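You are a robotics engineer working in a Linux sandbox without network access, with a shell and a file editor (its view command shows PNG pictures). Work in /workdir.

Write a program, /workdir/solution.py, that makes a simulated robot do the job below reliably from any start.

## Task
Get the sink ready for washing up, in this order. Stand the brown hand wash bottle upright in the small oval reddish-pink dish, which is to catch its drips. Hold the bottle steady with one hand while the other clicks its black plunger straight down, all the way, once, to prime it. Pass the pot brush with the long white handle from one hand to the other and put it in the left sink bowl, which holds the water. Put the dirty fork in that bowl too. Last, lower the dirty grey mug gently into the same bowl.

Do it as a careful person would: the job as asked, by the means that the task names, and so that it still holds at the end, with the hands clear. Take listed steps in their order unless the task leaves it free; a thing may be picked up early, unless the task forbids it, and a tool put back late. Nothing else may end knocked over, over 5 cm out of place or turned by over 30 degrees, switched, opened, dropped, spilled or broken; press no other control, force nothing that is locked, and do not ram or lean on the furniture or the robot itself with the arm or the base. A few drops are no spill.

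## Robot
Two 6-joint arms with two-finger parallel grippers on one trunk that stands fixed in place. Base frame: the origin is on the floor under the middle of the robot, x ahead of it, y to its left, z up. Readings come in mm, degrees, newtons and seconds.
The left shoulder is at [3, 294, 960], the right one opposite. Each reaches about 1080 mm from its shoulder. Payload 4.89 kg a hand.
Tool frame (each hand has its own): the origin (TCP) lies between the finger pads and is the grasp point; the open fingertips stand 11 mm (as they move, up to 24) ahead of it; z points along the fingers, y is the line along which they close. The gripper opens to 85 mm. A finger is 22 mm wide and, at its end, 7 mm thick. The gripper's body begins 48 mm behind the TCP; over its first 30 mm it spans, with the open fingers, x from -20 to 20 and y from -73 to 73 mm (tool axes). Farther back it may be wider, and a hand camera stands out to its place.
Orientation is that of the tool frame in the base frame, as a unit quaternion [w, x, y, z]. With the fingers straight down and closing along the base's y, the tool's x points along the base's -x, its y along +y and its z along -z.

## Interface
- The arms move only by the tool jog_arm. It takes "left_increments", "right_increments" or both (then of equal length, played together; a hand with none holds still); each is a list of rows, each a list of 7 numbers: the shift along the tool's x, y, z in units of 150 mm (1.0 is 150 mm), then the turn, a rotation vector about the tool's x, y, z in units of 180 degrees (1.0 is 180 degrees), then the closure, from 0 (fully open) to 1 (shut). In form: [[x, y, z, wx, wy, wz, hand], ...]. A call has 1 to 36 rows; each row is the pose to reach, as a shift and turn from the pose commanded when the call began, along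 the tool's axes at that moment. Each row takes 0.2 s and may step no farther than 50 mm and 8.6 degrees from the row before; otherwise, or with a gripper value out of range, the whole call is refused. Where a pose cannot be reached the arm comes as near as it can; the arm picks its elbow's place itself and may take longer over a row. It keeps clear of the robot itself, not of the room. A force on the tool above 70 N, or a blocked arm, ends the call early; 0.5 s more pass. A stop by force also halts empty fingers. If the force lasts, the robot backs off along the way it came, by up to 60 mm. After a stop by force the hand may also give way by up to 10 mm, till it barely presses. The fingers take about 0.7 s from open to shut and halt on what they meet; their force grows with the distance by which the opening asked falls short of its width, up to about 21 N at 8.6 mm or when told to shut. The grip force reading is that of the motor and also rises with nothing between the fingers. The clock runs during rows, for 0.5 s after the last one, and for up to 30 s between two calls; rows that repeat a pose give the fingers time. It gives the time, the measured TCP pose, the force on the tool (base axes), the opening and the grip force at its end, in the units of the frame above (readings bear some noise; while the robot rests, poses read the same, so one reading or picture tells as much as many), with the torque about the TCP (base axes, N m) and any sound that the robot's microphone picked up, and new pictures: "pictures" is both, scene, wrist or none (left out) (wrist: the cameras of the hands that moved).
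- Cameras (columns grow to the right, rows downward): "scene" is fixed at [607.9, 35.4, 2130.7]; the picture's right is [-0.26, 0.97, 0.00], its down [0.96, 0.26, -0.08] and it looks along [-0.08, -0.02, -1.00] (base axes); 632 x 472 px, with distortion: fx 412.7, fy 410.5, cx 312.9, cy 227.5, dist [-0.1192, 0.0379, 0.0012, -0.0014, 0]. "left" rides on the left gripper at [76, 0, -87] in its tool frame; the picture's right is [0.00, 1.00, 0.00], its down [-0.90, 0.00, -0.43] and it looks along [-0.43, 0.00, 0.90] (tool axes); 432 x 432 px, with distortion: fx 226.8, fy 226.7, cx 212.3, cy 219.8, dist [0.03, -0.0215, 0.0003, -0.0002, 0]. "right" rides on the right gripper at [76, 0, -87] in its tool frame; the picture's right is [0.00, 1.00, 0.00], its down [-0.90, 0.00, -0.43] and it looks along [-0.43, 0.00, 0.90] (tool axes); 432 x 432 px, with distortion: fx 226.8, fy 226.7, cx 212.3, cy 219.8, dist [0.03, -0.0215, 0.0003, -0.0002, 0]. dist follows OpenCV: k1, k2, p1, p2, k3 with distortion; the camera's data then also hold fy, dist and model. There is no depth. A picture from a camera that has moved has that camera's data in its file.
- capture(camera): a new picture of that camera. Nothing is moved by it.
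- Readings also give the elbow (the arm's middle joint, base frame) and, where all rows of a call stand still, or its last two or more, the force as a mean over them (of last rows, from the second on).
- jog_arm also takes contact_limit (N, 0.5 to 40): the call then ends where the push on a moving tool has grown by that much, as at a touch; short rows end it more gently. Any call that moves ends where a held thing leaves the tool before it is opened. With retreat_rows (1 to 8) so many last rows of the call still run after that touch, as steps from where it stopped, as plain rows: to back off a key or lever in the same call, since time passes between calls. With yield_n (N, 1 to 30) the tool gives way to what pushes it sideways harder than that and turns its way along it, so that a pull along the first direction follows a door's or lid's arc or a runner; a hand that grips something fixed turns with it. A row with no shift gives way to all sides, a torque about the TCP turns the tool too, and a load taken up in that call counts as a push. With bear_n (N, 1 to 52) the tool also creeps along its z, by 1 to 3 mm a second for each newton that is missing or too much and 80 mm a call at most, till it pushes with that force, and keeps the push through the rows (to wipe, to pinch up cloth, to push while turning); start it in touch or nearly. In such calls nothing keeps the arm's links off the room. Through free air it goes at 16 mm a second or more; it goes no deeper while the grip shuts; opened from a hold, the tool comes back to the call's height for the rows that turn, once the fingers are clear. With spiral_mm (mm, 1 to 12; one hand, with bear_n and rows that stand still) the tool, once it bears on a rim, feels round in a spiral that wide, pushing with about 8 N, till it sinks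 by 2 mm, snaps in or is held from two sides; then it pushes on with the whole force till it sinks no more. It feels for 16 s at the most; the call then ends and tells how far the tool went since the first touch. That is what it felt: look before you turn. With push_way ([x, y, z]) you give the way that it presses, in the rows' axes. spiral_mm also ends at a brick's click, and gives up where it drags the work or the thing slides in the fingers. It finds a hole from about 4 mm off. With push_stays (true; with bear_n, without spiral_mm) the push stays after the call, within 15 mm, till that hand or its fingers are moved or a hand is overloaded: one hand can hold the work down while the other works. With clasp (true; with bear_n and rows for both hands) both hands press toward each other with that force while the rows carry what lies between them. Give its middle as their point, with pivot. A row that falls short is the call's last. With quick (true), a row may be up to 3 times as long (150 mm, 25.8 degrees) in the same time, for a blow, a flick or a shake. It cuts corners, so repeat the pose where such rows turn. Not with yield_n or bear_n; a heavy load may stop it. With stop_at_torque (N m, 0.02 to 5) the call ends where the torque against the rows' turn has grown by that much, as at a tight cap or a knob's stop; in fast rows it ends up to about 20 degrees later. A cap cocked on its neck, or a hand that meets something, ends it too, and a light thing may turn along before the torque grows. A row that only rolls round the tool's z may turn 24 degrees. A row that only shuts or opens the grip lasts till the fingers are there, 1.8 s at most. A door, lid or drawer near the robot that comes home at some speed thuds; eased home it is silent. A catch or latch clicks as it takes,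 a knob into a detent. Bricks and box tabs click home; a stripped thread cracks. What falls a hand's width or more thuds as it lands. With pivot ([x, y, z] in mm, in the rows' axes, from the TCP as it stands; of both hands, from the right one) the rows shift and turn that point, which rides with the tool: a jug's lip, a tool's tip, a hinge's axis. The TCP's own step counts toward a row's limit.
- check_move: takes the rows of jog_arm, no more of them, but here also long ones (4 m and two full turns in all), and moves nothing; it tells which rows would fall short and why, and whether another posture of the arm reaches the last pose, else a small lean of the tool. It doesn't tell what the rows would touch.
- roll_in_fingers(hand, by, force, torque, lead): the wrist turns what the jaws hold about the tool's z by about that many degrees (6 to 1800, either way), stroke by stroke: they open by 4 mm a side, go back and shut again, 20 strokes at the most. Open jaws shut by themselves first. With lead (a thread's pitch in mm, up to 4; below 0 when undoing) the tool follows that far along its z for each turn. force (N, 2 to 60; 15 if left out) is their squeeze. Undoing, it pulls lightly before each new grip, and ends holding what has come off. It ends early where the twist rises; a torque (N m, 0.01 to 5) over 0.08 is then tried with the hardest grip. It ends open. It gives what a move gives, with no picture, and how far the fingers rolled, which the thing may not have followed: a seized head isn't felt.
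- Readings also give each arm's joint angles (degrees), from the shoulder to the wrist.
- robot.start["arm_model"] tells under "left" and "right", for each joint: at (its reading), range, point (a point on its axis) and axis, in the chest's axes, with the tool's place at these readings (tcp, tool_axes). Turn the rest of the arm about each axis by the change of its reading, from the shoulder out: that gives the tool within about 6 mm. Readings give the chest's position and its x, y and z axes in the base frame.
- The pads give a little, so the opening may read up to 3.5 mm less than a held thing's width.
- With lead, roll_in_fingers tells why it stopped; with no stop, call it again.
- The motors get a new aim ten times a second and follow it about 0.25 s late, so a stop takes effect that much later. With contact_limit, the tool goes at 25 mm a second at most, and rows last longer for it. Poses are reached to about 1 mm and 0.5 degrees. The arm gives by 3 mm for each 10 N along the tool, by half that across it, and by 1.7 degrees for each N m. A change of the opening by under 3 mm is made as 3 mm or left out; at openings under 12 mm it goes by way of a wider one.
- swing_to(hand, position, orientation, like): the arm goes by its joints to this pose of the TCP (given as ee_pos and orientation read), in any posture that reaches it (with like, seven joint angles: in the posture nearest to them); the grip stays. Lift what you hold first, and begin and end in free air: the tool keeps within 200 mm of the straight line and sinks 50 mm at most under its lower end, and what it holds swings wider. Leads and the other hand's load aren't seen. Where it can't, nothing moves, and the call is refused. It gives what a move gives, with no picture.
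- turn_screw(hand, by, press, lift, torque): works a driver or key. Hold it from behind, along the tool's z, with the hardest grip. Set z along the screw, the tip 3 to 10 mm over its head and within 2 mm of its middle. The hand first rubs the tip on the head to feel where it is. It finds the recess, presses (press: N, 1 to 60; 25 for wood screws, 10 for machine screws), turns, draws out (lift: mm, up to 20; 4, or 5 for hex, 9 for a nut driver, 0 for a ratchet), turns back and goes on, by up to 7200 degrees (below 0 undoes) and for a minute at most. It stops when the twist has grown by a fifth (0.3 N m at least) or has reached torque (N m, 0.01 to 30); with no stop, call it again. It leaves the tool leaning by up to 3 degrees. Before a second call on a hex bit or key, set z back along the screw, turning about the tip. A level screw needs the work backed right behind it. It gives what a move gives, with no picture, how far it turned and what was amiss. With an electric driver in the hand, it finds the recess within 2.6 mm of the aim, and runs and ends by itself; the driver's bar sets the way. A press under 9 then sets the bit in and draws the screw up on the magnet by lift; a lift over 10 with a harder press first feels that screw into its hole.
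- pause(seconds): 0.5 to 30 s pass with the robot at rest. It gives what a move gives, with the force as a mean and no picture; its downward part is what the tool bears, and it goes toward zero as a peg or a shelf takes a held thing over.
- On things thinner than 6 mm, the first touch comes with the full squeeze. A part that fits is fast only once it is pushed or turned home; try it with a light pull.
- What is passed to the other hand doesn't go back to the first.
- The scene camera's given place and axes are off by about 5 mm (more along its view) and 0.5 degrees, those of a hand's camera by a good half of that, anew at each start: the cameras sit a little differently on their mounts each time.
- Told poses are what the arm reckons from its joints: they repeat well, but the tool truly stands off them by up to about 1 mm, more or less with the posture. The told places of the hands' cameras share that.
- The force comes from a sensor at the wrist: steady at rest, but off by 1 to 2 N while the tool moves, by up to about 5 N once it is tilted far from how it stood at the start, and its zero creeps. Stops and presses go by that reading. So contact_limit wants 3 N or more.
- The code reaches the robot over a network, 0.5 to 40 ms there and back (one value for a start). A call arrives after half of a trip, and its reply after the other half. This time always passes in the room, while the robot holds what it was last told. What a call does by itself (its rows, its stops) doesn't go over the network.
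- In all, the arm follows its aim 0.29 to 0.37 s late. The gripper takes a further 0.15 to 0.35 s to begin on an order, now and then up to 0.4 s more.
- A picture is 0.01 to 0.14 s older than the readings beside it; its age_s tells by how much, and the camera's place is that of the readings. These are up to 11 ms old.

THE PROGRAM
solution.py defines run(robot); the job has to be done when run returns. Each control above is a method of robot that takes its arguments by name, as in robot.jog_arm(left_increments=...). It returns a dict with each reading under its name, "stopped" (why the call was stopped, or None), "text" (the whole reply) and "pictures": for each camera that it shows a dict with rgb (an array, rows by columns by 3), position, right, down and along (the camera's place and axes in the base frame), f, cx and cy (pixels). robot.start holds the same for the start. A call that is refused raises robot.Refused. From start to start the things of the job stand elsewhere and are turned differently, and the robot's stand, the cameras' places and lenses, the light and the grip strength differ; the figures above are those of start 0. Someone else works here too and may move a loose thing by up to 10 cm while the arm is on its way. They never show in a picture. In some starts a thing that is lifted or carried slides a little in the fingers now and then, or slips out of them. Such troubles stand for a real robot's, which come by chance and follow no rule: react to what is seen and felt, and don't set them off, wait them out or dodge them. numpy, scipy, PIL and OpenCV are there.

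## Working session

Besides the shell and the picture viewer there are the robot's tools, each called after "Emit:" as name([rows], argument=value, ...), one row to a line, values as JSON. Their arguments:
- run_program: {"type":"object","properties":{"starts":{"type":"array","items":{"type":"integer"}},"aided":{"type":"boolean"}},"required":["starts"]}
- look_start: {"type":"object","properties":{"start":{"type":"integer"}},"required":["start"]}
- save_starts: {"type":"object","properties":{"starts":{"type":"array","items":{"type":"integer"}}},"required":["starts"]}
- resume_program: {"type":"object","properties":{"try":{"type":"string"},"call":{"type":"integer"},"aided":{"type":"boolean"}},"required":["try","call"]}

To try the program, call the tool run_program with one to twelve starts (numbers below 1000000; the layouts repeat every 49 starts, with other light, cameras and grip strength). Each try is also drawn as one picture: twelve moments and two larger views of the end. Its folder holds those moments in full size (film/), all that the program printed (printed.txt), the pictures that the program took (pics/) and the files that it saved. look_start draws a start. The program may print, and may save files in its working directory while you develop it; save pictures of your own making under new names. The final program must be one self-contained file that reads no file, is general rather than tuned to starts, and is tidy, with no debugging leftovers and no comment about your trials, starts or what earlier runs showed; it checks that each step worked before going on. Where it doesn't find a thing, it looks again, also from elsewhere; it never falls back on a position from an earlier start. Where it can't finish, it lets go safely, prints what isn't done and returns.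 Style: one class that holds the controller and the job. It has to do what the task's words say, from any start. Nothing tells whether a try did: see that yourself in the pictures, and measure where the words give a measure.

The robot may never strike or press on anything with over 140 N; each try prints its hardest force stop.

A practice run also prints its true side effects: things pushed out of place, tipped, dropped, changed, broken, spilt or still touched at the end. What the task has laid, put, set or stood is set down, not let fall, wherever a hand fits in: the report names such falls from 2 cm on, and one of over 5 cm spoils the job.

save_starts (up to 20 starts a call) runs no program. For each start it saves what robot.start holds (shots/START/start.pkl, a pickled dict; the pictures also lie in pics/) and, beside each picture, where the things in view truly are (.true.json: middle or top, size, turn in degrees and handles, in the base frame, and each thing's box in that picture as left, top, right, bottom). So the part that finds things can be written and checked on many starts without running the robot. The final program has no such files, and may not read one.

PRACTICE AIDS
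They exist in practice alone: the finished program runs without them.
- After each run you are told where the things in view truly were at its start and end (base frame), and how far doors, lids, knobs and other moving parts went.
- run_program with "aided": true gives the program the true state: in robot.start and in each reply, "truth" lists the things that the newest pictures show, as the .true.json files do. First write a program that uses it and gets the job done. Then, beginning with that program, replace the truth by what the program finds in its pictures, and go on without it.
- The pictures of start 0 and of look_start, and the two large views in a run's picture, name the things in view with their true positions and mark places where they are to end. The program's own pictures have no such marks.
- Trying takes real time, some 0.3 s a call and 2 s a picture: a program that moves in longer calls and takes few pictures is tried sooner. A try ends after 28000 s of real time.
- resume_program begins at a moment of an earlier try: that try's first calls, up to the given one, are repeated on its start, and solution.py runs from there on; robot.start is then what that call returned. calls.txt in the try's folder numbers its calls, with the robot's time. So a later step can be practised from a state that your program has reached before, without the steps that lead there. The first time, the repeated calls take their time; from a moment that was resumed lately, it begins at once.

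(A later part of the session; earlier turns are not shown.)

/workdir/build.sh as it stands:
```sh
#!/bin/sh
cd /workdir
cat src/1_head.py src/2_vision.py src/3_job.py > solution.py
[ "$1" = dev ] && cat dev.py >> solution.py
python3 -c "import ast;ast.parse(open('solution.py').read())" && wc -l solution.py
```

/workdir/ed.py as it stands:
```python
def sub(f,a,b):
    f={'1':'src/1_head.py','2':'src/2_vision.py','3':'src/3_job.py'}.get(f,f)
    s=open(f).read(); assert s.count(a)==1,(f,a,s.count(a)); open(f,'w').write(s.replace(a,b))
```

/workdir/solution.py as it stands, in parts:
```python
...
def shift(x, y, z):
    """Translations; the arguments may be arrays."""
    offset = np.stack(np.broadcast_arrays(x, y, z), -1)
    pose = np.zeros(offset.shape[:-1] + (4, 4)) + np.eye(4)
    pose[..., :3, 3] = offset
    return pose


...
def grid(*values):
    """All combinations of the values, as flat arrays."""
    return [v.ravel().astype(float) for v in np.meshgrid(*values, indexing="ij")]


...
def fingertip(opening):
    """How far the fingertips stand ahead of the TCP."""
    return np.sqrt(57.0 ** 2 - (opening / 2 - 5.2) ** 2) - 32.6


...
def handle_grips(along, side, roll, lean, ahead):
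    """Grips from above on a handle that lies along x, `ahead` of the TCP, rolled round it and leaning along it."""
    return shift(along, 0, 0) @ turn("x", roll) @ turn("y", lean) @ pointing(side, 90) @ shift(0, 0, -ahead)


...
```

Emit:
run_program(starts=[26,30,84,88,93,94], aided=true)

```text
start 26: the program ran to its end; ended at 331 s after 182 calls; force stops 0; side effects: none; picture: runs/021_start26/film.png
truly, at the start (base frame, mm): hand wash bottle middle [945.0, 96.0, 1007.0], turned 5.0 degrees; trinket dish middle [437.0, 273.0, 919.0], turned 39.0 degrees; black hand wash pump middle [945.0, 93.0, 1122.0], slid to -0.0 (shut 0.0, open 12.0); pot brush middle [689.0, -572.0, 770.0], turned 12.0 degrees; left sink bowl top [688.0, -95.0, 751.0], turned -90.0 degrees; dirty fork middle [394.0, -493.0, 921.0], turned 106.0 degrees; dirty mug middle [478.0, 653.0, 957.0], turned 28.0 degrees
truly, at the end (base frame, mm): hand wash bottle middle [945.0, 96.0, 1007.0], turned 5.0 degrees; trinket dish middle [437.0, 273.0, 919.0], turned 39.0 degrees; black hand wash pump middle [945.0, 93.0, 1122.0], slid to -0.0 (shut 0.0, open 12.0); pot brush middle [689.0, -567.0, 770.0], turned 8.0 degrees; left sink bowl top [688.0, -95.0, 751.0], turned -90.0 degrees; dirty fork middle [394.0, -492.0, 921.0], turned 106.0 degrees; dirty mug middle [478.0, 653.0, 957.0], turned 28.0 degrees; sink stopper middle [828.0, -725.0, 924.0], turned -90.0 degrees; soap dispenser pump middle [927.0, -633.0, 972.0], slid to -0.0 (shut 0.0, open 14.0); pull-down spray head middle [730.0, -453.0, 1108.0], slid to -0.0 (shut 0.0, open 60.0); foam sponge middle [976.0, -613.0, 936.0]; crumpled plastic wrap middle [766.0, -842.0, 929.0]; plastic cleaning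 pick middle [939.0, -751.0, 930.0], turned -98.0 degrees; dish soap bottle middle [971.0, -463.0, 987.0], turned -84.0 degrees; scrub brush middle [896.0, -820.0, 937.0], turned -90.0 degrees; tea infuser middle [950.0, -753.0, 934.0], turned -180.0 degrees
truly, parts that move: black hand wash pump slides from 0 (shut) to 12 (open) mm: -0 at the start, -0 to -0 on the way, -0 at the end; pull-down spray head slides from 0 (shut) to 60 (open) mm: -0 at the start, -0 to -0 on the way, -0 at the end; tap spout turns from 0 (shut) to -75 (open) degrees: 0 at the start, 0 to 0 on the way, 0 at the end; soap dispenser pump slides from 0 (shut) to 14 (open) mm: -0 at the start, -0 to -0 on the way, -0 at the end; tap heat collar turns from 0 (shut) to 60 (open) degrees: 0 at the start, 0 to 0 on the way, 0 at the end
RESULT f2 w7.6: 0/0 0/0 -0/0 -0/0 | f9 w7.6: 0/0 0/0 0/0 0/0 | f2 w7.6: 0/0 -0/0 0/0 -0/0 | f9 w7.1: -0/0 -0/0 -1/2 -0/2 | b-4 w12.8: 0/0 0/0 -0/0 0/0 | b28 w14.7: 0/0 0/0 0/0 0/0 | b-4 w12.8: 0/0 -0/0 -1/0 -0/0 | b28 w15.5: 0/1 0/1 0/1 -0/1

start 30: the program ran to its end; ended at 331 s after 173 calls; force stops 0; side effects: none; picture: runs/021_start30/film.png
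truly, at the start (base frame, mm): hand wash bottle middle [876.0, 108.0, 1007.0], turned 8.0 degrees; trinket dish middle [382.0, 305.0, 919.0], turned -130.0 degrees; black hand wash pump middle [876.0, 105.0, 1122.0], slid to -0.0 (shut 0.0, open 12.0); pot brush middle [639.0, -572.0, 770.0], turned 12.0 degrees; left sink bowl top [638.0, -95.0, 751.0], turned -90.0 degrees; dirty fork middle [332.0, -454.0, 921.0], turned 104.0 degrees; dirty mug middle [453.0, 595.0, 957.0], turned -160.0 degrees; cutlery holder middle [714.0, 205.0, 995.0], turned -90.0 degrees
truly, at the end (base frame, mm): hand wash bottle middle [876.0, 108.0, 1007.0], turned 8.0 degrees; trinket dish middle [382.0, 305.0, 919.0], turned -130.0 degrees; black hand wash pump middle [876.0, 105.0, 1122.0], slid to -0.0 (shut 0.0, open 12.0); pot brush middle [638.0, -565.0, 770.0], turned 8.0 degrees; left sink bowl top [638.0, -95.0, 751.0], turned -90.0 degrees; dirty fork middle [332.0, -455.0, 921.0], turned 105.0 degrees; dirty mug middle [453.0, 595.0, 957.0], turned -160.0 degrees; sink stopper middle [778.0, -725.0, 924.0], turned -90.0 degrees; soap dispenser pump middle [877.0, -634.0, 972.0], slid to -0.0 (shut 0.0, open 14.0); pull-down spray head middle [680.0, -453.0, 1108.0], slid to -0.0 (shut 0.0, open 60.0); crumpled plastic wrap middle [715.0, -842.0, 929.0]; foam sponge middle [926.0, -613.0, 936.0]; plastic cleaning pick middle [889.0, -751.0, 930.0], turned -98.0 degrees; dish soap bottle middle [921.0, -463.0, 987.0], turned -84.0 degrees; scrub brush middle [845.0, -820.0, 937.0], turned -90.0 degrees; tea infuser middle [900.0, -753.0, 934.0], turned 180.0 degrees
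truly, parts that move: black hand wash pump slides from 0 (shut) to 12 (open) mm: -0 at the start, -0 to -0 on the way, -0 at the end; pull-down spray head slides from 0 (shut) to 60 (open) mm: -0 at the start, -0 to -0 on the way, -0 at the end; tap spout turns from 0 (shut) to -75 (open) degrees: 0 at the start, 0 to 0 on the way, 0 at the end; soap dispenser pump slides from 0 (shut) to 14 (open) mm: -0 at the start, -0 to -0 on the way, -0 at the end; tap heat collar turns from 0 (shut) to 60 (open) degrees: 0 at the start, 0 to 0 on the way, 0 at the end
RESULT f9 w8.1: -0/3 -0/3 -0/5 -1/5 | f2 w0.0: LOST | f9 w7.1: 0/0 0/0 0/0 -0/0 | f2 w7.6: 0/-1 -0/2 -1/3 -0/3 | b28 w15.6: 0/0 1/0 0/0 1/0 | b-4 w12.9: -0/0 0/0 0/0 -1/5 | b28 w15.6: 0/0 0/0 0/0 0/0 | b-4 w12.9: -1/0 -0/0 -1/0 -1/5

start 84: the program ran to its end; ended at 319 s after 168 calls; force stops 0; side effects: none; picture: runs/021_start84/film.png
truly, at the start (base frame, mm): hand wash bottle middle [908.0, 139.0, 1007.0], turned -168.0 degrees; trinket dish middle [349.0, 215.0, 919.0], turned -78.0 degrees; black hand wash pump middle [908.0, 141.0, 1122.0], slid to -0.0 (shut 0.0, open 12.0); pot brush middle [639.0, -522.0, 770.0], turned 12.0 degrees; left sink bowl top [638.0, -45.0, 751.0], turned -90.0 degrees; dirty fork middle [350.0, -300.0, 921.0], turned -90.0 degrees; dirty mug middle [415.0, 473.0, 957.0], turned -97.0 degrees
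truly, at the end (base frame, mm): hand wash bottle middle [908.0, 139.0, 1007.0], turned -168.0 degrees; trinket dish middle [349.0, 215.0, 919.0], turned -78.0 degrees; black hand wash pump middle [908.0, 141.0, 1122.0], slid to -0.0 (shut 0.0, open 12.0); pot brush middle [644.0, -522.0, 770.0], turned 6.0 degrees; left sink bowl top [638.0, -45.0, 751.0], turned -90.0 degrees; dirty fork middle [346.0, -162.0, 921.0], turned -87.0 degrees; dirty mug middle [415.0, 473.0, 957.0], turned -97.0 degrees; sink stopper middle [778.0, -675.0, 924.0], turned -90.0 degrees; soap dispenser pump middle [877.0, -584.0, 972.0], slid to -0.0 (shut 0.0, open 14.0); foam sponge middle [926.0, -563.0, 936.0]; pull-down spray head middle [680.0, -403.0, 1108.0], slid to -0.0 (shut 0.0, open 60.0); crumpled plastic wrap middle [715.0, -792.0, 929.0]; plastic cleaning pick middle [889.0, -701.0, 930.0], turned -98.0 degrees; dish soap bottle middle [921.0, -413.0, 987.0], turned -84.0 degrees; scrub brush middle [845.0, -770.0, 937.0], turned -90.0 degrees; tea infuser middle [900.0, -703.0, 934.0], turned 180.0 degrees
truly, parts that move: black hand wash pump slides from 0 (shut) to 12 (open) mm: -0 at the start, -0 to -0 on the way, -0 at the end; pull-down spray head slides from 0 (shut) to 60 (open) mm: -0 at the start, -0 to -0 on the way, -0 at the end; tap spout turns from 0 (shut) to -75 (open) degrees: 0 at the start, 0 to 0 on the way, 0 at the end; soap dispenser pump slides from 0 (shut) to 14 (open) mm: -0 at the start, -0 to -0 on the way, -0 at the end
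RESULT f2 w7.6: -0/0 0/0 LOST | f9 w7.9: LOST | f2 w7.6: 0/0 -0/0 -1/2 -0/2 | f9 w7.2: 0/0 0/0 0/0 0/0 | b-4 w13.1: -0/5 0/5 -1/6 0/5 | b28 w15.1: -0/4 -0/4 -1/7 -1/7 | b-4 w13.1: 0/0 -0/1 -0/1 -0/1 | b28 w14.4: 0/1 0/1 0/1 0/1

start 88: the program ran to its end; ended at 329 s after 183 calls; force stops 0; side effects: none; picture: runs/021_start88/film.png
truly, at the start (base frame, mm): hand wash bottle middle [911.0, 102.0, 1007.0], turned 98.0 degrees; trinket dish middle [405.0, 227.0, 919.0], turned 174.0 degrees; black hand wash pump middle [914.0, 102.0, 1122.0], slid to -0.0 (shut 0.0, open 12.0); pot brush middle [689.0, -572.0, 770.0], turned 12.0 degrees; left sink bowl top [688.0, -95.0, 751.0], turned -90.0 degrees; dirty fork middle [401.0, -370.0, 921.0], turned -68.0 degrees; dirty mug middle [456.0, 377.0, 957.0], turned -63.0 degrees
truly, at the end (base frame, mm): hand wash bottle middle [911.0, 102.0, 1007.0], turned 98.0 degrees; trinket dish middle [405.0, 227.0, 919.0], turned 174.0 degrees; black hand wash pump middle [914.0, 102.0, 1122.0], slid to -0.0 (shut 0.0, open 12.0); pot brush middle [690.0, -564.0, 770.0], turned 5.0 degrees; left sink bowl top [688.0, -95.0, 751.0], turned -90.0 degrees; dirty fork middle [402.0, -369.0, 921.0], turned -68.0 degrees; dirty mug middle [456.0, 377.0, 957.0], turned -63.0 degrees; sink stopper middle [828.0, -725.0, 924.0], turned -90.0 degrees; soap dispenser pump middle [927.0, -634.0, 972.0], slid to -0.0 (shut 0.0, open 14.0); pull-down spray head middle [730.0, -453.0, 1108.0], slid to -0.0 (shut 0.0, open 60.0); foam sponge middle [976.0, -613.0, 936.0]; crumpled plastic wrap middle [765.0, -842.0, 929.0]; plastic cleaning pick middle [939.0, -751.0, 930.0], turned -98.0 degrees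; dish soap bottle middle [971.0, -463.0, 987.0], turned -84.0 degrees; scrub brush middle [895.0, -820.0, 937.0], turned -90.0 degrees; tea infuser middle [950.0, -753.0, 934.0], turned 180.0 degrees
truly, parts that move: black hand wash pump slides from 0 (shut) to 12 (open) mm: -0 at the start, -0 to -0 on the way, -0 at the end; pull-down spray head slides from 0 (shut) to 60 (open) mm: -0 at the start, -0 to -0 on the way, -0 at the end; tap spout turns from 0 (shut) to -75 (open) degrees: 0 at the start, 0 to 0 on the way, 0 at the end; tap lever turns from 0 (shut) to 40 (open) degrees: 0 at the start, 0 to 0 on the way, 0 at the end; tap heat collar turns from 0 (shut) to 60 (open) degrees: 0 at the start, 0 to 0 on the way, 0 at the end; soap dispenser pump slides from 0 (shut) to 14 (open) mm: -0 at the start, -0 to -0 on the way, -0 at the end
RESULT f2 w7.7: -0/0 0/0 -1/0 -1/0 | f9 w7.7: 0/0 0/0 0/0 -0/0 | f2 w7.7: -1/0 0/0 -1/4 -1/4 | f9 w7.7: 0/4 -0/4 -0/4 -1/4 | b-4 w12.8: 0/-1 -0/0 0/0 0/0 | b28 w14.7: 0/0 -0/0 -0/0 -0/4 | b-4 w12.8: 0/0 -0/0 0/0 -0/4 | b28 w15.7: 0/0 -0/0 0/0 0/0

start 93: the program ran to its end; ended at 323 s after 174 calls; force stops 0; side effects: none; picture: runs/021_start93/film.png
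truly, at the start (base frame, mm): hand wash bottle middle [919.0, 101.0, 1007.0], turned 109.0 degrees; trinket dish middle [423.0, 188.0, 919.0], turned 1.0 degrees; black hand wash pump middle [921.0, 102.0, 1122.0], slid to -0.0 (shut 0.0, open 12.0); pot brush middle [689.0, -572.0, 770.0], turned 12.0 degrees; left sink bowl top [688.0, -95.0, 751.0], turned -90.0 degrees; dirty fork middle [408.0, -278.0, 921.0], turned 96.0 degrees; dirty mug middle [577.0, 588.0, 957.0], turned -81.0 degrees
truly, at the end (base frame, mm): hand wash bottle middle [919.0, 101.0, 1007.0], turned 109.0 degrees; trinket dish middle [423.0, 188.0, 919.0], turned 1.0 degrees; black hand wash pump middle [921.0, 102.0, 1122.0], slid to -0.0 (shut 0.0, open 12.0); pot brush middle [689.0, -571.0, 770.0], turned 9.0 degrees; left sink bowl top [688.0, -95.0, 751.0], turned -90.0 degrees; dirty fork middle [408.0, -196.0, 921.0], turned 94.0 degrees; dirty mug middle [577.0, 588.0, 957.0], turned -81.0 degrees; sink stopper middle [828.0, -725.0, 924.0], turned -90.0 degrees; soap dispenser pump middle [927.0, -633.0, 972.0], slid to -0.0 (shut 0.0, open 14.0); pull-down spray head middle [730.0, -453.0, 1108.0], slid to -0.0 (shut 0.0, open 60.0); crumpled plastic wrap middle [766.0, -842.0, 929.0]; dish soap bottle middle [971.0, -463.0, 987.0], turned -84.0 degrees; scrub brush middle [896.0, -820.0, 937.0], turned -90.0 degrees; tea infuser middle [950.0, -753.0, 934.0], turned -180.0 degrees; golf ball middle [931.0, -808.0, 949.0], turned -90.0 degrees; bottle brush middle [851.0, -835.0, 925.0], turned -99.0 degrees
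truly, parts that move: black hand wash pump slides from 0 (shut) to 12 (open) mm: -0 at the start, -0 to -0 on the way, -0 at the end; pull-down spray head slides from 0 (shut) to 60 (open) mm: -0 at the start, -0 to -0 on the way, -0 at the end; tap spout turns from 0 (shut) to -75 (open) degrees: 0 at the start, 0 to 0 on the way, 0 at the end; tap lever turns from 0 (shut) to 40 (open) degrees: 0 at the start, 0 to 0 on the way, 0 at the end; tap heat collar turns from 0 (shut) to 60 (open) degrees: 0 at the start, 0 to 0 on the way, 0 at the end; soap dispenser pump slides from 0 (shut) to 14 (open) mm: -0 at the start, -0 to -0 on the way, -0 at the end
RESULT f9 w7.1: 0/0 -0/0 0/0 0/0 | f2 w7.7: -0/0 -1/0 -0/0 -0/0 | f9 w7.1: LOST | f2 w7.1: -9/16 -9/16 -9/16 -9/16 | b28 w14.8: 0/0 -0/0 0/0 -0/0 | b-4 w12.8: 0/0 -0/2 0/2 -0/3 | b28 w16.0: -0/0 0/0 1/0 0/0 | b-4 w12.8: 0/0 -0/1 0/1 -0/4

start 94: the program ran to its end; ended at 315 s after 173 calls; force stops 0; side effects: none; picture: runs/021_start94/film.png
truly, at the start (base frame, mm): hand wash bottle middle [960.0, 91.0, 1007.0], turned -85.0 degrees; trinket dish middle [410.0, 221.0, 919.0], turned -65.0 degrees; black hand wash pump middle [958.0, 91.0, 1122.0], slid to -0.0 (shut 0.0, open 12.0); pot brush middle [689.0, -572.0, 770.0], turned 12.0 degrees; left sink bowl top [688.0, -95.0, 751.0], turned -90.0 degrees; dirty fork middle [378.0, -362.0, 921.0], turned -81.0 degrees; dirty mug middle [492.0, 650.0, 957.0], turned 88.0 degrees
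truly, at the end (base frame, mm): hand wash bottle middle [960.0, 91.0, 1007.0], turned -85.0 degrees; trinket dish middle [410.0, 221.0, 919.0], turned -65.0 degrees; black hand wash pump middle [958.0, 91.0, 1122.0], slid to -0.0 (shut 0.0, open 12.0); pot brush middle [685.0, -566.0, 770.0], turned 4.0 degrees; left sink bowl top [688.0, -95.0, 751.0], turned -90.0 degrees; dirty fork middle [381.0, -371.0, 921.0], turned -81.0 degrees; dirty mug middle [492.0, 650.0, 957.0], turned 88.0 degrees; sink stopper middle [828.0, -725.0, 924.0], turned -90.0 degrees; soap dispenser pump middle [927.0, -634.0, 972.0], slid to -0.0 (shut 0.0, open 14.0); pull-down spray head middle [730.0, -453.0, 1108.0], slid to -0.0 (shut 0.0, open 60.0); foam sponge middle [976.0, -613.0, 936.0]; crumpled plastic wrap middle [765.0, -842.0, 929.0]; plastic cleaning pick middle [939.0, -751.0, 930.0], turned -98.0 degrees; dish soap bottle middle [971.0, -463.0, 987.0], turned -84.0 degrees; scrub brush middle [895.0, -820.0, 937.0], turned -90.0 degrees; tea infuser middle [950.0, -753.0, 934.0], turned 180.0 degrees
truly, parts that move: black hand wash pump slides from 0 (shut) to 12 (open) mm: -0 at the start, -0 to -0 on the way, -0 at the end; pull-down spray head slides from 0 (shut) to 60 (open) mm: -0 at the start, -0 to -0 on the way, -0 at the end; tap spout turns from 0 (shut) to -75 (open) degrees: 0 at the start, 0 to 0 on the way, 0 at the end; tap heat collar turns from 0 (shut) to 60 (open) degrees: 0 at the start, 0 to 0 on the way, 0 at the end; soap dispenser pump slides from 0 (shut) to 14 (open) mm: -0 at the start, -0 to -0 on the way, -0 at the end
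RESULT f2 w7.4: -1/0 -0/3 -1/3 -1/3 | f9 w7.0: 0/0 0/0 -0/3 -0/3 | f2 w7.0: -0/0 -0/0 -0/1 -0/0 | f9 w7.0: 0/1 -0/0 -1/2 -0/2 | b-4 w0.0: LOST | b28 w16.8: -0/0 0/0 -0/0 -0/0 | b-4 w12.9: 0/-1 0/-1 -0/-1 -1/-1 | b28 w16.8: -1/3 -1/3 -1/3 -2/3
```

```bash
cd /workdir; grep -h "set_fingers<grasp" runs/021*/log.txt | grep "w7\.\|w8\." | grep -o "F\[[^]]*\]" | tr '\n' ' '; python3 - <<'E'
from ed import sub
sub('3','''grid((-62, -42, -22, -2), (0, 180), (-12, 0, 12), (-24, -12, 0, 12, 24))
        return (shift(0, 0, 1.5 + 0.35 * np.abs(roll)) @ handle_grips(along, side, roll, lean, fingertip(9)),
                np.abs(along + 22) / 10 + np.abs(roll) / 3 + np.abs(lean) / 8)
''','''grid((2, -18, -38, -58), (0, 180), (-12, 0, 12), (-24, -12, 0, 12, 24))
        rise = 0.6 + 0.35 * np.abs(roll) + 0.12 * np.abs(lean)  # keeps the lowest corner of the fingers off the ground
        return (shift(0, 0, rise) @ handle_grips(along, side, roll, lean, fingertip(8)),
                (2 - along) / 10 + np.abs(roll) / 3 + np.abs(lean) / 6)
''')
E
./build.sh dev; cat scen.py >> solution.py; python3 mock.py l 44 10
```

```text
F[-0.6 -0.3  0.4] F[0.  0.1 0. ] F[-0.7 -0.6  0.1] F[-0.9 -0.7  0.1] F[ 0.  -0.1  0.2] F[ 0.1 -0.2  0. ] F[ 0.3 -0.3  0.8] F[ 0.1 -0.2  0.4] F[0.2 0.  0.5] F[-0.5 -0.2  0.3] F[-0.4  0.1  0.2] F[-0.3  0.4  0.6] F[-1.  -0.3  0. ] F[-0.7  0.   1. ] F[-0.5 -0.2  0.5] F[-0.3  0.2  0.5] F[ 0.3 -0.1  0.3] F[ 0.4 -0.3  1.1] F[-0.2 -0.4  0.6] F[0.7 0.4 0.1] F[-0.3  0.1 -0.5] F[ 0.  -0.5  0.2] F[-0.1 -0.1  0.1] F[-0.1 -0.4 -0.1] 1479 solution.py
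44 sim 290s calls 136 cpu 45 bR bR bR fR mL sep ['226', '34', '12'] ['route right margin 30 FAILED 2.4s']
10 sim 336s calls 156 cpu 48 bR bL bR bL fR mR sep ['60', '170', '31', '56'] ['route right margin 30 FAILED 2.4s', 'route right margin 30 FAILED 3.9s']
```

Emit:
run_program(starts=[0,1,2,3,4,5,6,7,9,10], aided=true)

```text
start 0: the program ran to its end; ended at 451 s after 138 calls; force stops 0; side effects: used fork was dropped, not set down; dirty fork was let fall 20 cm into its place; picture: runs/022_start0/film.png
truly, at the start (base frame, mm): hand wash bottle middle [883.0, 87.0, 1007.0], turned 45.0 degrees; trinket dish middle [349.0, 94.0, 919.0], turned -107.0 degrees; black hand wash pump middle [885.0, 85.0, 1122.0], slid to -0.0 (shut 0.0, open 12.0); pot brush middle [639.0, -572.0, 770.0], turned 12.0 degrees; left sink bowl top [638.0, -95.0, 751.0], turned -90.0 degrees; dirty fork middle [368.0, -297.0, 921.0], turned -84.0 degrees; dirty mug middle [369.0, 418.0, 957.0], turned 45.0 degrees
truly, at the end (base frame, mm): hand wash bottle middle [883.0, 87.0, 1007.0], turned 45.0 degrees; trinket dish middle [349.0, 94.0, 919.0], turned -107.0 degrees; black hand wash pump middle [885.0, 85.0, 1122.0], slid to -0.0 (shut 0.0, open 12.0); pot brush middle [613.0, -125.0, 802.0], turned 27.0 degrees; left sink bowl top [638.0, -95.0, 751.0], turned -90.0 degrees; dirty mug middle [369.0, 418.0, 957.0], turned 45.0 degrees; big plastic cup middle [376.0, -928.0, 1052.0], turned -45.0 degrees; big plastic cup middle [376.0, -928.0, 1032.0], turned -113.0 degrees; big plastic cup middle [376.0, -928.0, 1012.0], turned -90.0 degrees; cleaning vinegar jug middle [522.0, -941.0, 1067.0], turned -89.0 degrees; pull-down spray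 head middle [680.0, -453.0, 1108.0], slid to -0.0 (shut 0.0, open 60.0)
truly, parts that move: black hand wash pump slides from 0 (shut) to 12 (open) mm: -0 at the start, -0 to -0 on the way, -0 at the end; pull-down spray head slides from 0 (shut) to 60 (open) mm: -0 at the start, -0 to -0 on the way, -0 at the end; utensil drawer slides from 0 (shut) to 400 (open) mm: 0 at the start, 0 to 0 on the way, 0 at the end; grey hand soap pump slides from 0 (shut) to 12 (open) mm: -0 at the start, -0 to -0 on the way, -0 at the end; tap spout turns from 0 (shut) to -75 (open) degrees: 0 at the start, 0 to 0 on the way, 0 at the end; soap dispenser pump slides from 0 (shut) to 14 (open) mm: -0 at the start, -0 to -0 on the way, -0 at the end; tap lever turns from 0 (shut) to 40 (open) degrees: 0 at the start, 0 to 0 on the way, 0 at the end; tap heat collar turns from 0 (shut) to 60 (open) degrees: 0 at the start, 0 to 0 on the way, 0 at the end
SUM inject brush right 22 of 58
SUM lost brush call 29 w 0.0 at [-119.7 -277.9  977.8] yaw 157 tilt 0
SUM #31 spot brush right ok match 5.1 1.8s K[ -54.7 -376.6  133.5] moved 244.3 24 err [1.5 5.9 1. ] -1 tilt 10
SUM inject brush left 13 of 28
SUM lost brush call 51 w 0.0 at [ 27.2  42.1 951.5] yaw -23 tilt 0
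SUM #55 spot brush right NO match 1.6 2.1s K[ 50.2 142.3  -1.7] err [ 38.9 142.4   4. ] 45 tilt 10
SUM done after 2
SUM inject fork right 19 of 24
SUM lost fork call 91 w 0.0 at [ 46.4  83.  803. ] yaw 151 tilt 0
SUM inject fork right 20 of 29
SUM lost fork call 107 w 0.0 at [ 17.3  83.6 881.2] yaw 24 tilt 0
SUM lost fork call 119 w 0.0 at [ -3.   44.9 750. ] yaw 14 tilt 0
SUM lost fork call 132 w 0.0 at [ -1.9  48.4 750. ] yaw 13 tilt 0
SUM done after 4
calls 138 t 450.6 real 1134 cpu 120

start 1: the program ran to its end; ended at 766 s after 189 calls; force stops 0; side effects: none; picture: runs/022_start1/film.png
truly, at the start (base frame, mm): hand wash bottle middle [1022.0, 382.0, 1007.0], turned 124.0 degrees; trinket dish middle [478.0, 496.0, 919.0], turned 108.0 degrees; black hand wash pump middle [1024.0, 383.0, 1122.0], slid to -0.0 (shut 0.0, open 12.0); pot brush middle [739.0, -272.0, 770.0], turned 12.0 degrees; left sink bowl top [738.0, 205.0, 751.0], turned -90.0 degrees; dirty fork middle [472.0, -209.0, 921.0], turned -91.0 degrees; dirty mug middle [526.0, 955.0, 957.0], turned 27.0 degrees
truly, at the end (base frame, mm): hand wash bottle middle [1022.0, 382.0, 1007.0], turned 124.0 degrees; trinket dish middle [478.0, 496.0, 919.0], turned 108.0 degrees; black hand wash pump middle [1024.0, 383.0, 1122.0], slid to -0.0 (shut 0.0, open 12.0); pot brush middle [737.0, 277.0, 787.0], turned -47.0 degrees; left sink bowl top [738.0, 205.0, 751.0], turned -90.0 degrees; dirty fork middle [736.0, 158.0, 761.0], turned -15.0 degrees; dirty mug middle [526.0, 955.0, 957.0], turned 27.0 degrees; big plastic cup middle [476.0, -628.0, 1052.0], turned -45.0 degrees; big plastic cup middle [476.0, -628.0, 1032.0], turned -113.0 degrees; vinegar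 jug cap middle [626.0, -619.0, 1219.0], turned -89.0 degrees; big plastic cup middle [476.0, -628.0, 1012.0], turned -90.0 degrees; cleaning vinegar jug middle [622.0, -641.0, 1067.0], turned -89.0 degrees
truly, parts that move: black hand wash pump slides from 0 (shut) to 12 (open) mm: -0 at the start, -0 to -0 on the way, -0 at the end; grey hand soap pump slides from 0 (shut) to 12 (open) mm: -0 at the start, -0 to -0 on the way, -0 at the end; pull-down spray head slides from 0 (shut) to 60 (open) mm: -0 at the start, -0 to -0 on the way, -0 at the end; soap dispenser pump slides from 0 (shut) to 14 (open) mm: -0 at the start, -0 to -0 on the way, -0 at the end; tap spout turns from 0 (shut) to -75 (open) degrees: 0 at the start, 0 to 0 on the way, 0 at the end; tap heat collar turns from 0 (shut) to 60 (open) degrees: 0 at the start, 0 to 0 on the way, 0 at the end; right sink cupboard door turns from 0 (shut) to 100 (open) degrees: 0 at the start, 0 to 0 on the way, 0 at the end
#37 spot brush right NO match 2.6 2.4s K[-178.2 -450.8  -91.5] err [-172.9   73.     0. ] -127 tilt 37
SUM #41 spot brush left NO match 2.6 1.8s K[   0.7 -402.3   34.1] err [ 1.4 10.1  0. ] -1 tilt 37
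SUM #45 spot brush right NO match 2.6 2.3s K[-177.7 -442.1  -91.4] err [-167.4   79.9    0. ] -126 tilt 37
SUM #48 spot brush left NO match 2.3 1.6s K[   1.4 -400.9   34.6] err [ 2.8 10.8  0. ] -0 tilt 37
SUM #51 spot brush right ok match 6.0 1.9s K[   0.5 -402.    33.1] moved 17.5 6 err [ 1.4 10.4  0. ] -2 tilt 37
SUM #55 spot brush right ok match 3.1 0.9s K[  -3.2 -402.6   33.7] moved 3.8 1 err [-1.9 12.1  0. ] -1 tilt 37
SUM #59 spot brush right NO match 1.1 1.2s K[   0.4 -400.3   34.2] err [ 2.4 11.9  0. ] -1 tilt 37
SUM #62 spot brush right ok match 3.3 1.8s K[  -2.3 -400.3   34.3] moved 2.7 0 err [ 0.2 13.4  0. ] -1 tilt 37
SUM #65 spot brush left ok match 6.6 1.1s K[   2.1 -399.8   34.3] moved 4.3 0 err [ 4.  11.4  0. ] -1 tilt 37
SUM inject brush left 7 of 23
SUM lost brush call 75 w 0.0 at [-162.1 -314.1 1007.2] yaw 86 tilt 0
SUM #78 spot brush right ok match 5.6 2.1s K[ -90.9 -423.   102.2] moved 275.8 16 err [5.8 6.6 9. ] 0 tilt 163
SUM #84 spot brush right NO match 1.5 0.9s K[ -87.3 -437.8  101.4] err [-9.5  6.1  9. ] -1 tilt 163
SUM #93 spot brush right NO match 1.1 0.8s K[ -88.  -436.9  101.9] err [-8.5  6.6  9. ] -0 tilt 163
SUM #102 spot brush right NO match 1.0 1.1s K[ -87.6 -438.   102. ] err [-9.7  6.5  9. ] -0 tilt 163
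SUM inject brush left 3 of 46
SUM lost brush call 125 w 0.0 at [-122.5    5.9 1009.2] yaw -88 tilt 0
SUM #127 spot brush left NO match 1.8 1.2s K[-180.1    4.1   90.5] err [ -72.5 -176.4   19. ] 137 tilt 150
SUM #130 spot brush right ok match 5.6 1.7s K[  20.2 -135.4   -3.3] moved 290.0 84 err [ 166.2 -125.1   19. ] 44 tilt 150
SUM #134 spot brush left NO match 4.5 0.8s K[ -51.6 -152.8  177.1] err [ 129.9 -189.4   19. ] -136 tilt 150
SUM FAIL too many
SUM inject fork left 1 of 27
SUM lost fork call 152 w 0.0 at [-215.9 -340.1  966.2] yaw -79 tilt 0
SUM #155 spot fork right ok match 9.6 2.3s K[-262.5 -389.8  -97.1] moved 88.3 18 err [ 2.2 -0.   0. ] -0 tilt 0
SUM inject fork right 3 of 42
SUM lost fork call 168 w 0.0 at [-238.1 -338.9  968.8] yaw -64 tilt 0
SUM #170 spot fork right ok match 11.1 2.5s K[-249.  -356.7  -78.1] moved 62.4 14 err [ 0.9 -1.   0. ] -0 tilt 1
SUM #187 spot brush right NO match 1.2 0.9s K[  21.1 -134.2   -4. ] err [ 165.9 -123.7   19. ] 43 tilt 150
SUM done after 2
calls 189 t 765.9 real 1616 cpu 318

start 2: the program ran to its end; ended at 406 s after 128 calls; force stops 0; side effects: used fork was dropped, not set down; dirty fork was let fall 10 cm into its place; picture: runs/022_start2/film.png
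truly, at the start (base frame, mm): hand wash bottle middle [831.0, 50.0, 1007.0], turned 129.0 degrees; trinket dish middle [293.0, 152.0, 919.0], turned 88.0 degrees; black hand wash pump middle [833.0, 51.0, 1122.0], slid to -0.0 (shut 0.0, open 12.0); pot brush middle [589.0, -622.0, 770.0], turned 12.0 degrees; left sink bowl top [588.0, -145.0, 751.0], turned -90.0 degrees; dirty fork middle [286.0, -364.0, 921.0], turned -76.0 degrees; dirty mug middle [329.0, 512.0, 957.0], turned 80.0 degrees
truly, at the end (base frame, mm): hand wash bottle middle [831.0, 50.0, 1007.0], turned 129.0 degrees; trinket dish middle [293.0, 152.0, 919.0], turned 88.0 degrees; black hand wash pump middle [833.0, 51.0, 1122.0], slid to -0.0 (shut 0.0, open 12.0); pot brush middle [585.0, -208.0, 802.0], turned 87.0 degrees; left sink bowl top [588.0, -145.0, 751.0], turned -90.0 degrees; dirty mug middle [329.0, 512.0, 957.0], turned 80.0 degrees; pull-down spray head middle [630.0, -503.0, 1108.0], slid to -0.0 (shut 0.0, open 60.0); tap spout middle [746.0, -398.0, 1314.0], turned to 0.0 degrees (shut 0.0, open -75.0)
truly, parts that move: black hand wash pump slides from 0 (shut) to 12 (open) mm: -0 at the start, -0 to -0 on the way, -0 at the end; pull-down spray head slides from 0 (shut) to 60 (open) mm: -0 at the start, -0 to -0 on the way, -0 at the end; tap spout turns from 0 (shut) to -75 (open) degrees: 0 at the start, 0 to 0 on the way, 0 at the end; utensil drawer slides from 0 (shut) to 400 (open) mm: 0 at the start, 0 to 0 on the way, 0 at the end; grey hand soap pump slides from 0 (shut) to 12 (open) mm: -0 at the start, -0 to -0 on the way, -0 at the end; soap dispenser pump slides from 0 (shut) to 14 (open) mm: -0 at the start, -0 to -0 on the way, -0 at the end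; tap lever turns from 0 (shut) to 40 (open) degrees: 0 at the start, 0 to 0 on the way, 0 at the end; tap heat collar turns from 0 (shut) to 60 (open) degrees: 0 at the start, 0 to 0 on the way, 0 at the end
SUM inject brush right 53 of 70
SUM lost brush call 30 w 0.0 at [-142.6  -45.4 1055.2] yaw -139 tilt 0
SUM inject brush left 12 of 16
SUM lost brush call 53 w 0.0 at [  0.9  22.1 841.9] yaw 45 tilt 0
SUM done after 2
SUM inject fork right 13 of 19
SUM lost fork call 90 w 0.0 at [-94.6  36.8 820.4] yaw -104 tilt 1
SUM inject fork right 2 of 28
SUM lost fork call 105 w 0.0 at [-56.3  49.2 879.2] yaw -78 tilt 0
SUM done after 2
calls 128 t 405.6 real 1033 cpu 120

start 3: the program ran to its end; ended at 801 s after 206 calls; force stops 0; side effects: sink brush was dropped, not set down; used fork was dropped, not set down; pot brush was let fall 14 cm into its place; dirty fork was let fall 20 cm into its place; picture: runs/022_start3/film.png
truly, at the start (base frame, mm): hand wash bottle middle [893.0, 37.0, 1007.0], turned -49.0 degrees; trinket dish middle [401.0, 319.0, 919.0], turned 18.0 degrees; black hand wash pump middle [891.0, 35.0, 1122.0], slid to -0.0 (shut 0.0, open 12.0); pot brush middle [639.0, -622.0, 770.0], turned 12.0 degrees; left sink bowl top [638.0, -145.0, 751.0], turned -90.0 degrees; dirty fork middle [350.0, -400.0, 921.0], turned -90.0 degrees; dirty mug middle [431.0, 572.0, 957.0], turned 92.0 degrees
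truly, at the end (base frame, mm): hand wash bottle middle [893.0, 37.0, 1007.0], turned -49.0 degrees; trinket dish middle [401.0, 319.0, 919.0], turned 18.0 degrees; black hand wash pump middle [891.0, 35.0, 1122.0], slid to -0.0 (shut 0.0, open 12.0); pot brush middle [633.0, -89.0, 802.0], turned 1.0 degrees; left sink bowl top [638.0, -145.0, 751.0], turned -90.0 degrees; dirty mug middle [431.0, 572.0, 957.0], turned 92.0 degrees; big plastic cup middle [376.0, -978.0, 1052.0], turned -45.0 degrees; pull-down spray head middle [680.0, -503.0, 1108.0], slid to -0.0 (shut 0.0, open 60.0); big plastic cup middle [376.0, -978.0, 1032.0], turned -113.0 degrees; big plastic cup middle [376.0, -978.0, 1012.0], turned -90.0 degrees
truly, parts that move: black hand wash pump slides from 0 (shut) to 12 (open) mm: -0 at the start, -0 to -0 on the way, -0 at the end; pull-down spray head slides from 0 (shut) to 60 (open) mm: -0 at the start, -0 to -0 on the way, -0 at the end; utensil drawer slides from 0 (shut) to 400 (open) mm: 0 at the start, 0 to 0 on the way, 0 at the end; grey hand soap pump slides from 0 (shut) to 12 (open) mm: -0 at the start, -0 to -0 on the way, -0 at the end; tap spout turns from 0 (shut) to -75 (open) degrees: 0 at the start, 0 to 0 on the way, 0 at the end; soap dispenser pump slides from 0 (shut) to 14 (open) mm: -0 at the start, -0 to -0 on the way, -0 at the end; tap heat collar turns from 0 (shut) to 60 (open) degrees: 0 at the start, 0 to 0 on the way, 0 at the end; tap lever turns from 0 (shut) to 40 (open) degrees: 0 at the start, 0 to 0 on the way, 0 at the end
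ight NO match 4.0 2.3s K[-45.1 -62.5 -30.7] err [0.1 0.3 8. ] 3 tilt 97
SUM #134 spot fork left NO match 3.8 2.7s K[-47.  -60.4 -31.5] err [-2.7  0.9  8. ] 2 tilt 97
SUM #137 spot fork right NO match 0.4 2.7s K[-139.5  250.9   95.9] err [   -252.8     208.1 -100742. ] 130 tilt 97
SUM #140 spot fork left NO match 1.8 2.5s K[-47.1 -64.6 -29.7] err [-0.5 -2.6  8. ] 4 tilt 97
SUM #143 spot fork right NO match 0.3 2.5s K[  77.1 -164.7 -171.9] err [158.5 -16.7   8. ] -138 tilt 97
SUM #146 spot fork left NO match 2.0 2.5s K[   5.6 -155.8  178.7] err [ 94.1 -49.1   8. ] -147 tilt 97
SUM #149 spot fork right NO match 4.7 2.5s K[ 80.  146.8  -2.4] err [-12.4 243.7   8. ] 31 tilt 97
SUM #152 spot fork left NO match 2.2 2.5s K[-31.9 -93.3 -19.9] err [ 28.2 -18.    8. ] 14 tilt 97
SUM #155 spot fork right NO match 2.0 2.2s K[-33.6 -79.4 -22.5] err [19.  -7.4  8. ] 11 tilt 97
SUM #159 spot fork left NO match 1.7 2.3s K[-38.2 -74.1 -17.8] err [12.3 -5.6  8. ] 16 tilt 97
SUM #163 spot fork right NO match 0.1 2.1s K[-36.8 -88.8 -12.8] err [ 21.6 -17.    8. ] 21 tilt 97
SUM #166 spot fork left NO match 2.0 2.2s K[-33.6 -79.4 -22.5] err [19.  -7.4  8. ] 11 tilt 97
SUM #168 spot fork left NO match 2.3 2.2s K[-106.7  127.6    3.5] err [-156.9  123.9    8. ] 37 tilt 97
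SUM #171 spot fork right NO match 0.7 2.3s K[-31.9 -81.9 -20.7] err [21.8 -8.5  8. ] 13 tilt 97
SUM #174 spot fork right NO match 2.0 2.3s K[-33.6 -79.4 -22.5] err [19.  -7.4  8. ] 11 tilt 97
SUM #177 spot fork right NO match -4.9 2.2s K[-321.3 -751.3   90.4] err [ 153.9 -725.8  168. ] 124 tilt 97
SUM #180 spot fork left NO match 2.0 2.2s K[-33.6 -79.4 -22.5] err [19.  -7.4  8. ] 11 tilt 97
SUM #183 spot fork right NO match 2.0 2.4s K[-33.6 -79.4 -22.5] err [19.  -7.4  8. ] 11 tilt 97
SUM #186 spot fork left NO match 2.0 2.7s K[-33.6 -79.4 -22.5] err [19.  -7.4  8. ] 11 tilt 97
SUM #189 spot fork left NO match 2.0 2.7s K[-33.6 -79.4 -22.4] err [19.  -7.4  8. ] 11 tilt 97
SUM #193 spot fork right NO match 2.0 2.5s K[-33.6 -79.4 -22.5] err [19.  -7.4  8. ] 11 tilt 97
SUM #196 spot fork left NO match 2.0 2.5s K[-33.6 -79.4 -22.5] err [19.  -7.4  8. ] 11 tilt 97
SUM #199 spot fork left NO match 2.0 2.8s K[-33.6 -79.4 -22.5] err [19.  -7.4  8. ] 11 tilt 97
SUM #202 spot fork left NO match 2.0 2.9s K[-33.6 -79.4 -22.5] err [19.  -7.4  8. ] 11 tilt 97
SUM #205 spot fork left NO match 2.0 2.9s K[-33.6 -79.4 -22.5] err [19.  -7.4  8. ] 11 tilt 97
SUM FAIL the fork is nowhere to be seen
calls 206 t 800.8 real 1547 cpu 201

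start 4: the program ran to its end; ended at 385 s after 113 calls; force stops 0; side effects: none; picture: runs/022_start4/film.png
truly, at the start (base frame, mm): hand wash bottle middle [865.0, 98.0, 1007.0], turned -71.0 degrees; trinket dish middle [375.0, 423.0, 919.0], turned -124.0 degrees; black hand wash pump middle [863.0, 97.0, 1122.0], slid to -0.0 (shut 0.0, open 12.0); pot brush middle [639.0, -572.0, 770.0], turned 12.0 degrees; left sink bowl top [638.0, -95.0, 751.0], turned -90.0 degrees; dirty fork middle [354.0, -380.0, 921.0], turned -87.0 degrees; dirty mug middle [362.0, 588.0, 957.0], turned 172.0 degrees
truly, at the end (base frame, mm): hand wash bottle middle [865.0, 98.0, 1007.0], turned -71.0 degrees; trinket dish middle [375.0, 423.0, 919.0], turned -124.0 degrees; black hand wash pump middle [863.0, 97.0, 1122.0], slid to -0.0 (shut 0.0, open 12.0); pot brush middle [737.0, -118.0, 773.0], turned -48.0 degrees; left sink bowl top [638.0, -95.0, 751.0], turned -90.0 degrees; dirty mug middle [362.0, 588.0, 957.0], turned 172.0 degrees; big plastic cup middle [376.0, -928.0, 1052.0], turned -45.0 degrees; big plastic cup middle [376.0, -928.0, 1032.0], turned -113.0 degrees; big plastic cup middle [376.0, -928.0, 1012.0], turned -90.0 degrees; cleaning vinegar jug middle [522.0, -941.0, 1067.0], turned -89.0 degrees; pull-down spray head middle [680.0, -453.0, 1108.0], slid to -0.0 (shut 0.0, open 60.0)
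truly, parts that move: black hand wash pump slides from 0 (shut) to 12 (open) mm: -0 at the start, -0 to -0 on the way, -0 at the end; pull-down spray head slides from 0 (shut) to 60 (open) mm: -0 at the start, -0 to -0 on the way, -0 at the end; utensil drawer slides from 0 (shut) to 400 (open) mm: 0 at the start, 0 to 0 on the way, 0 at the end; grey hand soap pump slides from 0 (shut) to 12 (open) mm: -0 at the start, -0 to -0 on the way, -0 at the end; tap spout turns from 0 (shut) to -75 (open) degrees: 0 at the start, 0 to 0 on the way, 0 at the end; soap dispenser pump slides from 0 (shut) to 14 (open) mm: -0 at the start, -0 to -0 on the way, -0 at the end; tap lever turns from 0 (shut) to 40 (open) degrees: 0 at the start, 0 to 0 on the way, 0 at the end; tap heat collar turns from 0 (shut) to 60 (open) degrees: 0 at the start, 0 to 0 on the way, 0 at the end
SUM inject brush right 50 of 62
SUM lost brush call 30 w 0.0 at [-117.9  -55.3 1018.4] yaw -106 tilt 0
SUM #32 spot brush right NO match -2.6 1.6s K[ -29.1 -166.8 -174.6] err [168.   3.  19.] -65 tilt 150
SUM #35 spot brush left NO match 4.6 1.5s K[ -27.  -141.1   -3.4] err [143.1  -3.8  19. ] 107 tilt 150
SUM #38 spot brush right NO match 3.9 2.8s K[  -1.6 -159.9 -179.5] err [152.1  26.6  19. ] -70 tilt 150
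SUM #41 spot brush left NO match 0.5 3.0s K[-142.3  -54.3  -85.8] err [ 100.9 -141.8   19. ] 24 tilt 150
SUM #44 spot brush right ok match 5.3 1.9s K[-16.6 159.7   1. ] moved 322.7 107 err [-143.1  -96.8   19. ] 111 tilt 150
SUM #47 spot brush right NO match 4.1 1.0s K[ 48.3 132.7  -5.9] err [-139.9  -26.7   19. ] 104 tilt 150
SUM #51 spot brush left ok match 8.9 1.3s K[-25.4 165.2   3.6] moved 10.4 3 err [-145.3 -107.    19. ] 114 tilt 150
SUM #53 spot brush left NO match 3.8 2.3s K[ 28.7 319.8 101.9] err [   -309.1    -108.9 -100781. ] -148 tilt 150
SUM #56 spot brush right ok match 8.5 1.7s K[-23.3 161.8   2. ] moved 4.0 2 err [-142.8 -103.8   19. ] 112 tilt 150
SUM FAIL no hand can get at the brush
SUM inject fork right 10 of 23
SUM lost fork call 71 w 0.0 at [-72.9 -42.4 922.8] yaw -116 tilt 0
SUM #76 spot fork right ok match 11.6 1.2s K[-97.  -22.4 -99.5] moved 9.0 1 err [-13.9   0.5   1. ] 0 tilt 1
SUM #78 spot fork right ok match 12.5 0.9s K[-98.2 -23.6 -99.1] moved 1.7 0 err [-12.5  -0.5   1. ] 1 tilt 1
SUM inject fork right 4 of 9
SUM lost fork call 86 w 0.0 at [ 56.9 -22.6 795.5] yaw -105 tilt 0
SUM   lowered False [ 0.2  0.3 10.4]
SUM again   berth fork right K[ 66. -44. 750.] yaw 60 tilt 0 cost 10.4 sep 94 armgap 44 q[ 12.  43.  88. 131.  90. -48.]
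SUM #111 spot brush right NO match 3.7 0.8s K[ 32.6 133.3  -1.2] err [-157.8   61.3   33. ] 47 tilt 15
SUM done after 2
calls 113 t 385.4 real 968 cpu 117

start 5: the program ran to its end; ended at 447 s after 147 calls; force stops 0; side effects: sink brush went back to the first hand; picture: runs/022_start5/film.png
truly, at the start (base frame, mm): hand wash bottle middle [831.0, 141.0, 1007.0], turned 86.0 degrees; trinket dish middle [346.0, 378.0, 919.0], turned -31.0 degrees; black hand wash pump middle [834.0, 141.0, 1122.0], slid to -0.0 (shut 0.0, open 12.0); pot brush middle [589.0, -522.0, 770.0], turned 12.0 degrees; left sink bowl top [588.0, -45.0, 751.0], turned -90.0 degrees; dirty fork middle [317.0, -509.0, 921.0], turned 94.0 degrees; dirty mug middle [363.0, 523.0, 957.0], turned 88.0 degrees; tap spout middle [746.0, -298.0, 1314.0], turned to 0.0 degrees (shut 0.0, open -75.0); pull-down spray head middle [630.0, -403.0, 1108.0], slid to -0.0 (shut 0.0, open 60.0)
truly, at the end (base frame, mm): hand wash bottle middle [831.0, 141.0, 1007.0], turned 86.0 degrees; trinket dish middle [346.0, 378.0, 919.0], turned -31.0 degrees; black hand wash pump middle [834.0, 141.0, 1122.0], slid to -0.0 (shut 0.0, open 12.0); pot brush middle [621.0, 91.0, 802.0], turned -6.0 degrees; left sink bowl top [588.0, -45.0, 751.0], turned -90.0 degrees; dirty mug middle [363.0, 523.0, 957.0], turned 88.0 degrees; pull-down spray head middle [630.0, -403.0, 1108.0], slid to -0.0 (shut 0.0, open 60.0); vinegar jug cap middle [476.0, -869.0, 1219.0], turned -89.0 degrees
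truly, parts that move: black hand wash pump slides from 0 (shut) to 12 (open) mm: -0 at the start, -0 to -0 on the way, -0 at the end; tap spout turns from 0 (shut) to -75 (open) degrees: 0 at the start, 0 to 0 on the way, 0 at the end; pull-down spray head slides from 0 (shut) to 60 (open) mm: -0 at the start, -0 to -0 on the way, -0 at the end; utensil drawer slides from 0 (shut) to 400 (open) mm: 0 at the start, 0 to 0 on the way, 0 at the end; grey hand soap pump slides from 0 (shut) to 12 (open) mm: -0 at the start, -0 to -0 on the way, -0 at the end; soap dispenser pump slides from 0 (shut) to 14 (open) mm: -0 at the start, -0 to -0 on the way, -0 at the end; tap heat collar turns from 0 (shut) to 60 (open) degrees: 0 at the start, 0 to 0 on the way, 0 at the end
SUM #13 spot fork right NO match 2.7 3.4s K[ -36.3 -159.8  178.9] err [ 289.4 -254.4 -160. ] 85 tilt 0
SUM inject brush right 15 of 44
SUM lost brush call 33 w 0.0 at [-124.3 -391.6 1048.1] yaw 81 tilt 0
SUM #35 spot brush right ok match 6.5 2.0s K[  -8.1 -465.    38.5] moved 315.6 42 err [-0.3 -2.   1. ] 4 tilt 11
SUM inject brush left 12 of 18
SUM lost brush call 56 w 0.0 at [  6.   49.4 862.2] yaw 47 tilt 0
SUM #59 spot brush left ok match 5.3 2.0s K[  2.6 154.7   2.1] moved 122.4 45 err [199.   77.6   4. ] -54 tilt 10
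SUM #62 spot brush left ok match 5.7 0.8s K[  8.1 154.4  -0.3] moved 5.4 2 err [201.8  72.9   4. ] -56 tilt 10
SUM #64 spot brush left ok match 7.1 0.8s K[ 10.3 154.    0.3] moved 2.3 1 err [202.8  70.8   4. ] -56 tilt 10
SUM #66 spot brush left ok match 5.4 0.8s K[ 13.7 154.1  -0.1] moved 3.4 0 err [204.7  68.1   4. ] -56 tilt 10
SUM #69 spot brush left ok match 4.2 1.9s K[  7.3 157.2   0.1] moved 7.1 0 err [203.7  75.2   4. ] -56 tilt 10
SUM #71 spot brush left ok match 8.2 0.8s K[ 69.  136.2  -0.4] moved 65.2 0 err [220.9  12.2   4. ] -56 tilt 10
SUM #74 spot brush left ok match 7.7 1.8s K[ 32.1 161.1  -0.2] moved 44.6 0 err [220.8  56.8   4. ] -56 tilt 10
SUM done after 4
SUM inject fork right 13 of 34
SUM lost fork call 90 w 0.0 at [-107.1  -82.4  949.2] yaw 11 tilt 0
SUM inject fork right 7 of 16
SUM lost fork call 105 w 0.0 at [ 50.7 -33.7 800.8] yaw -130 tilt 0
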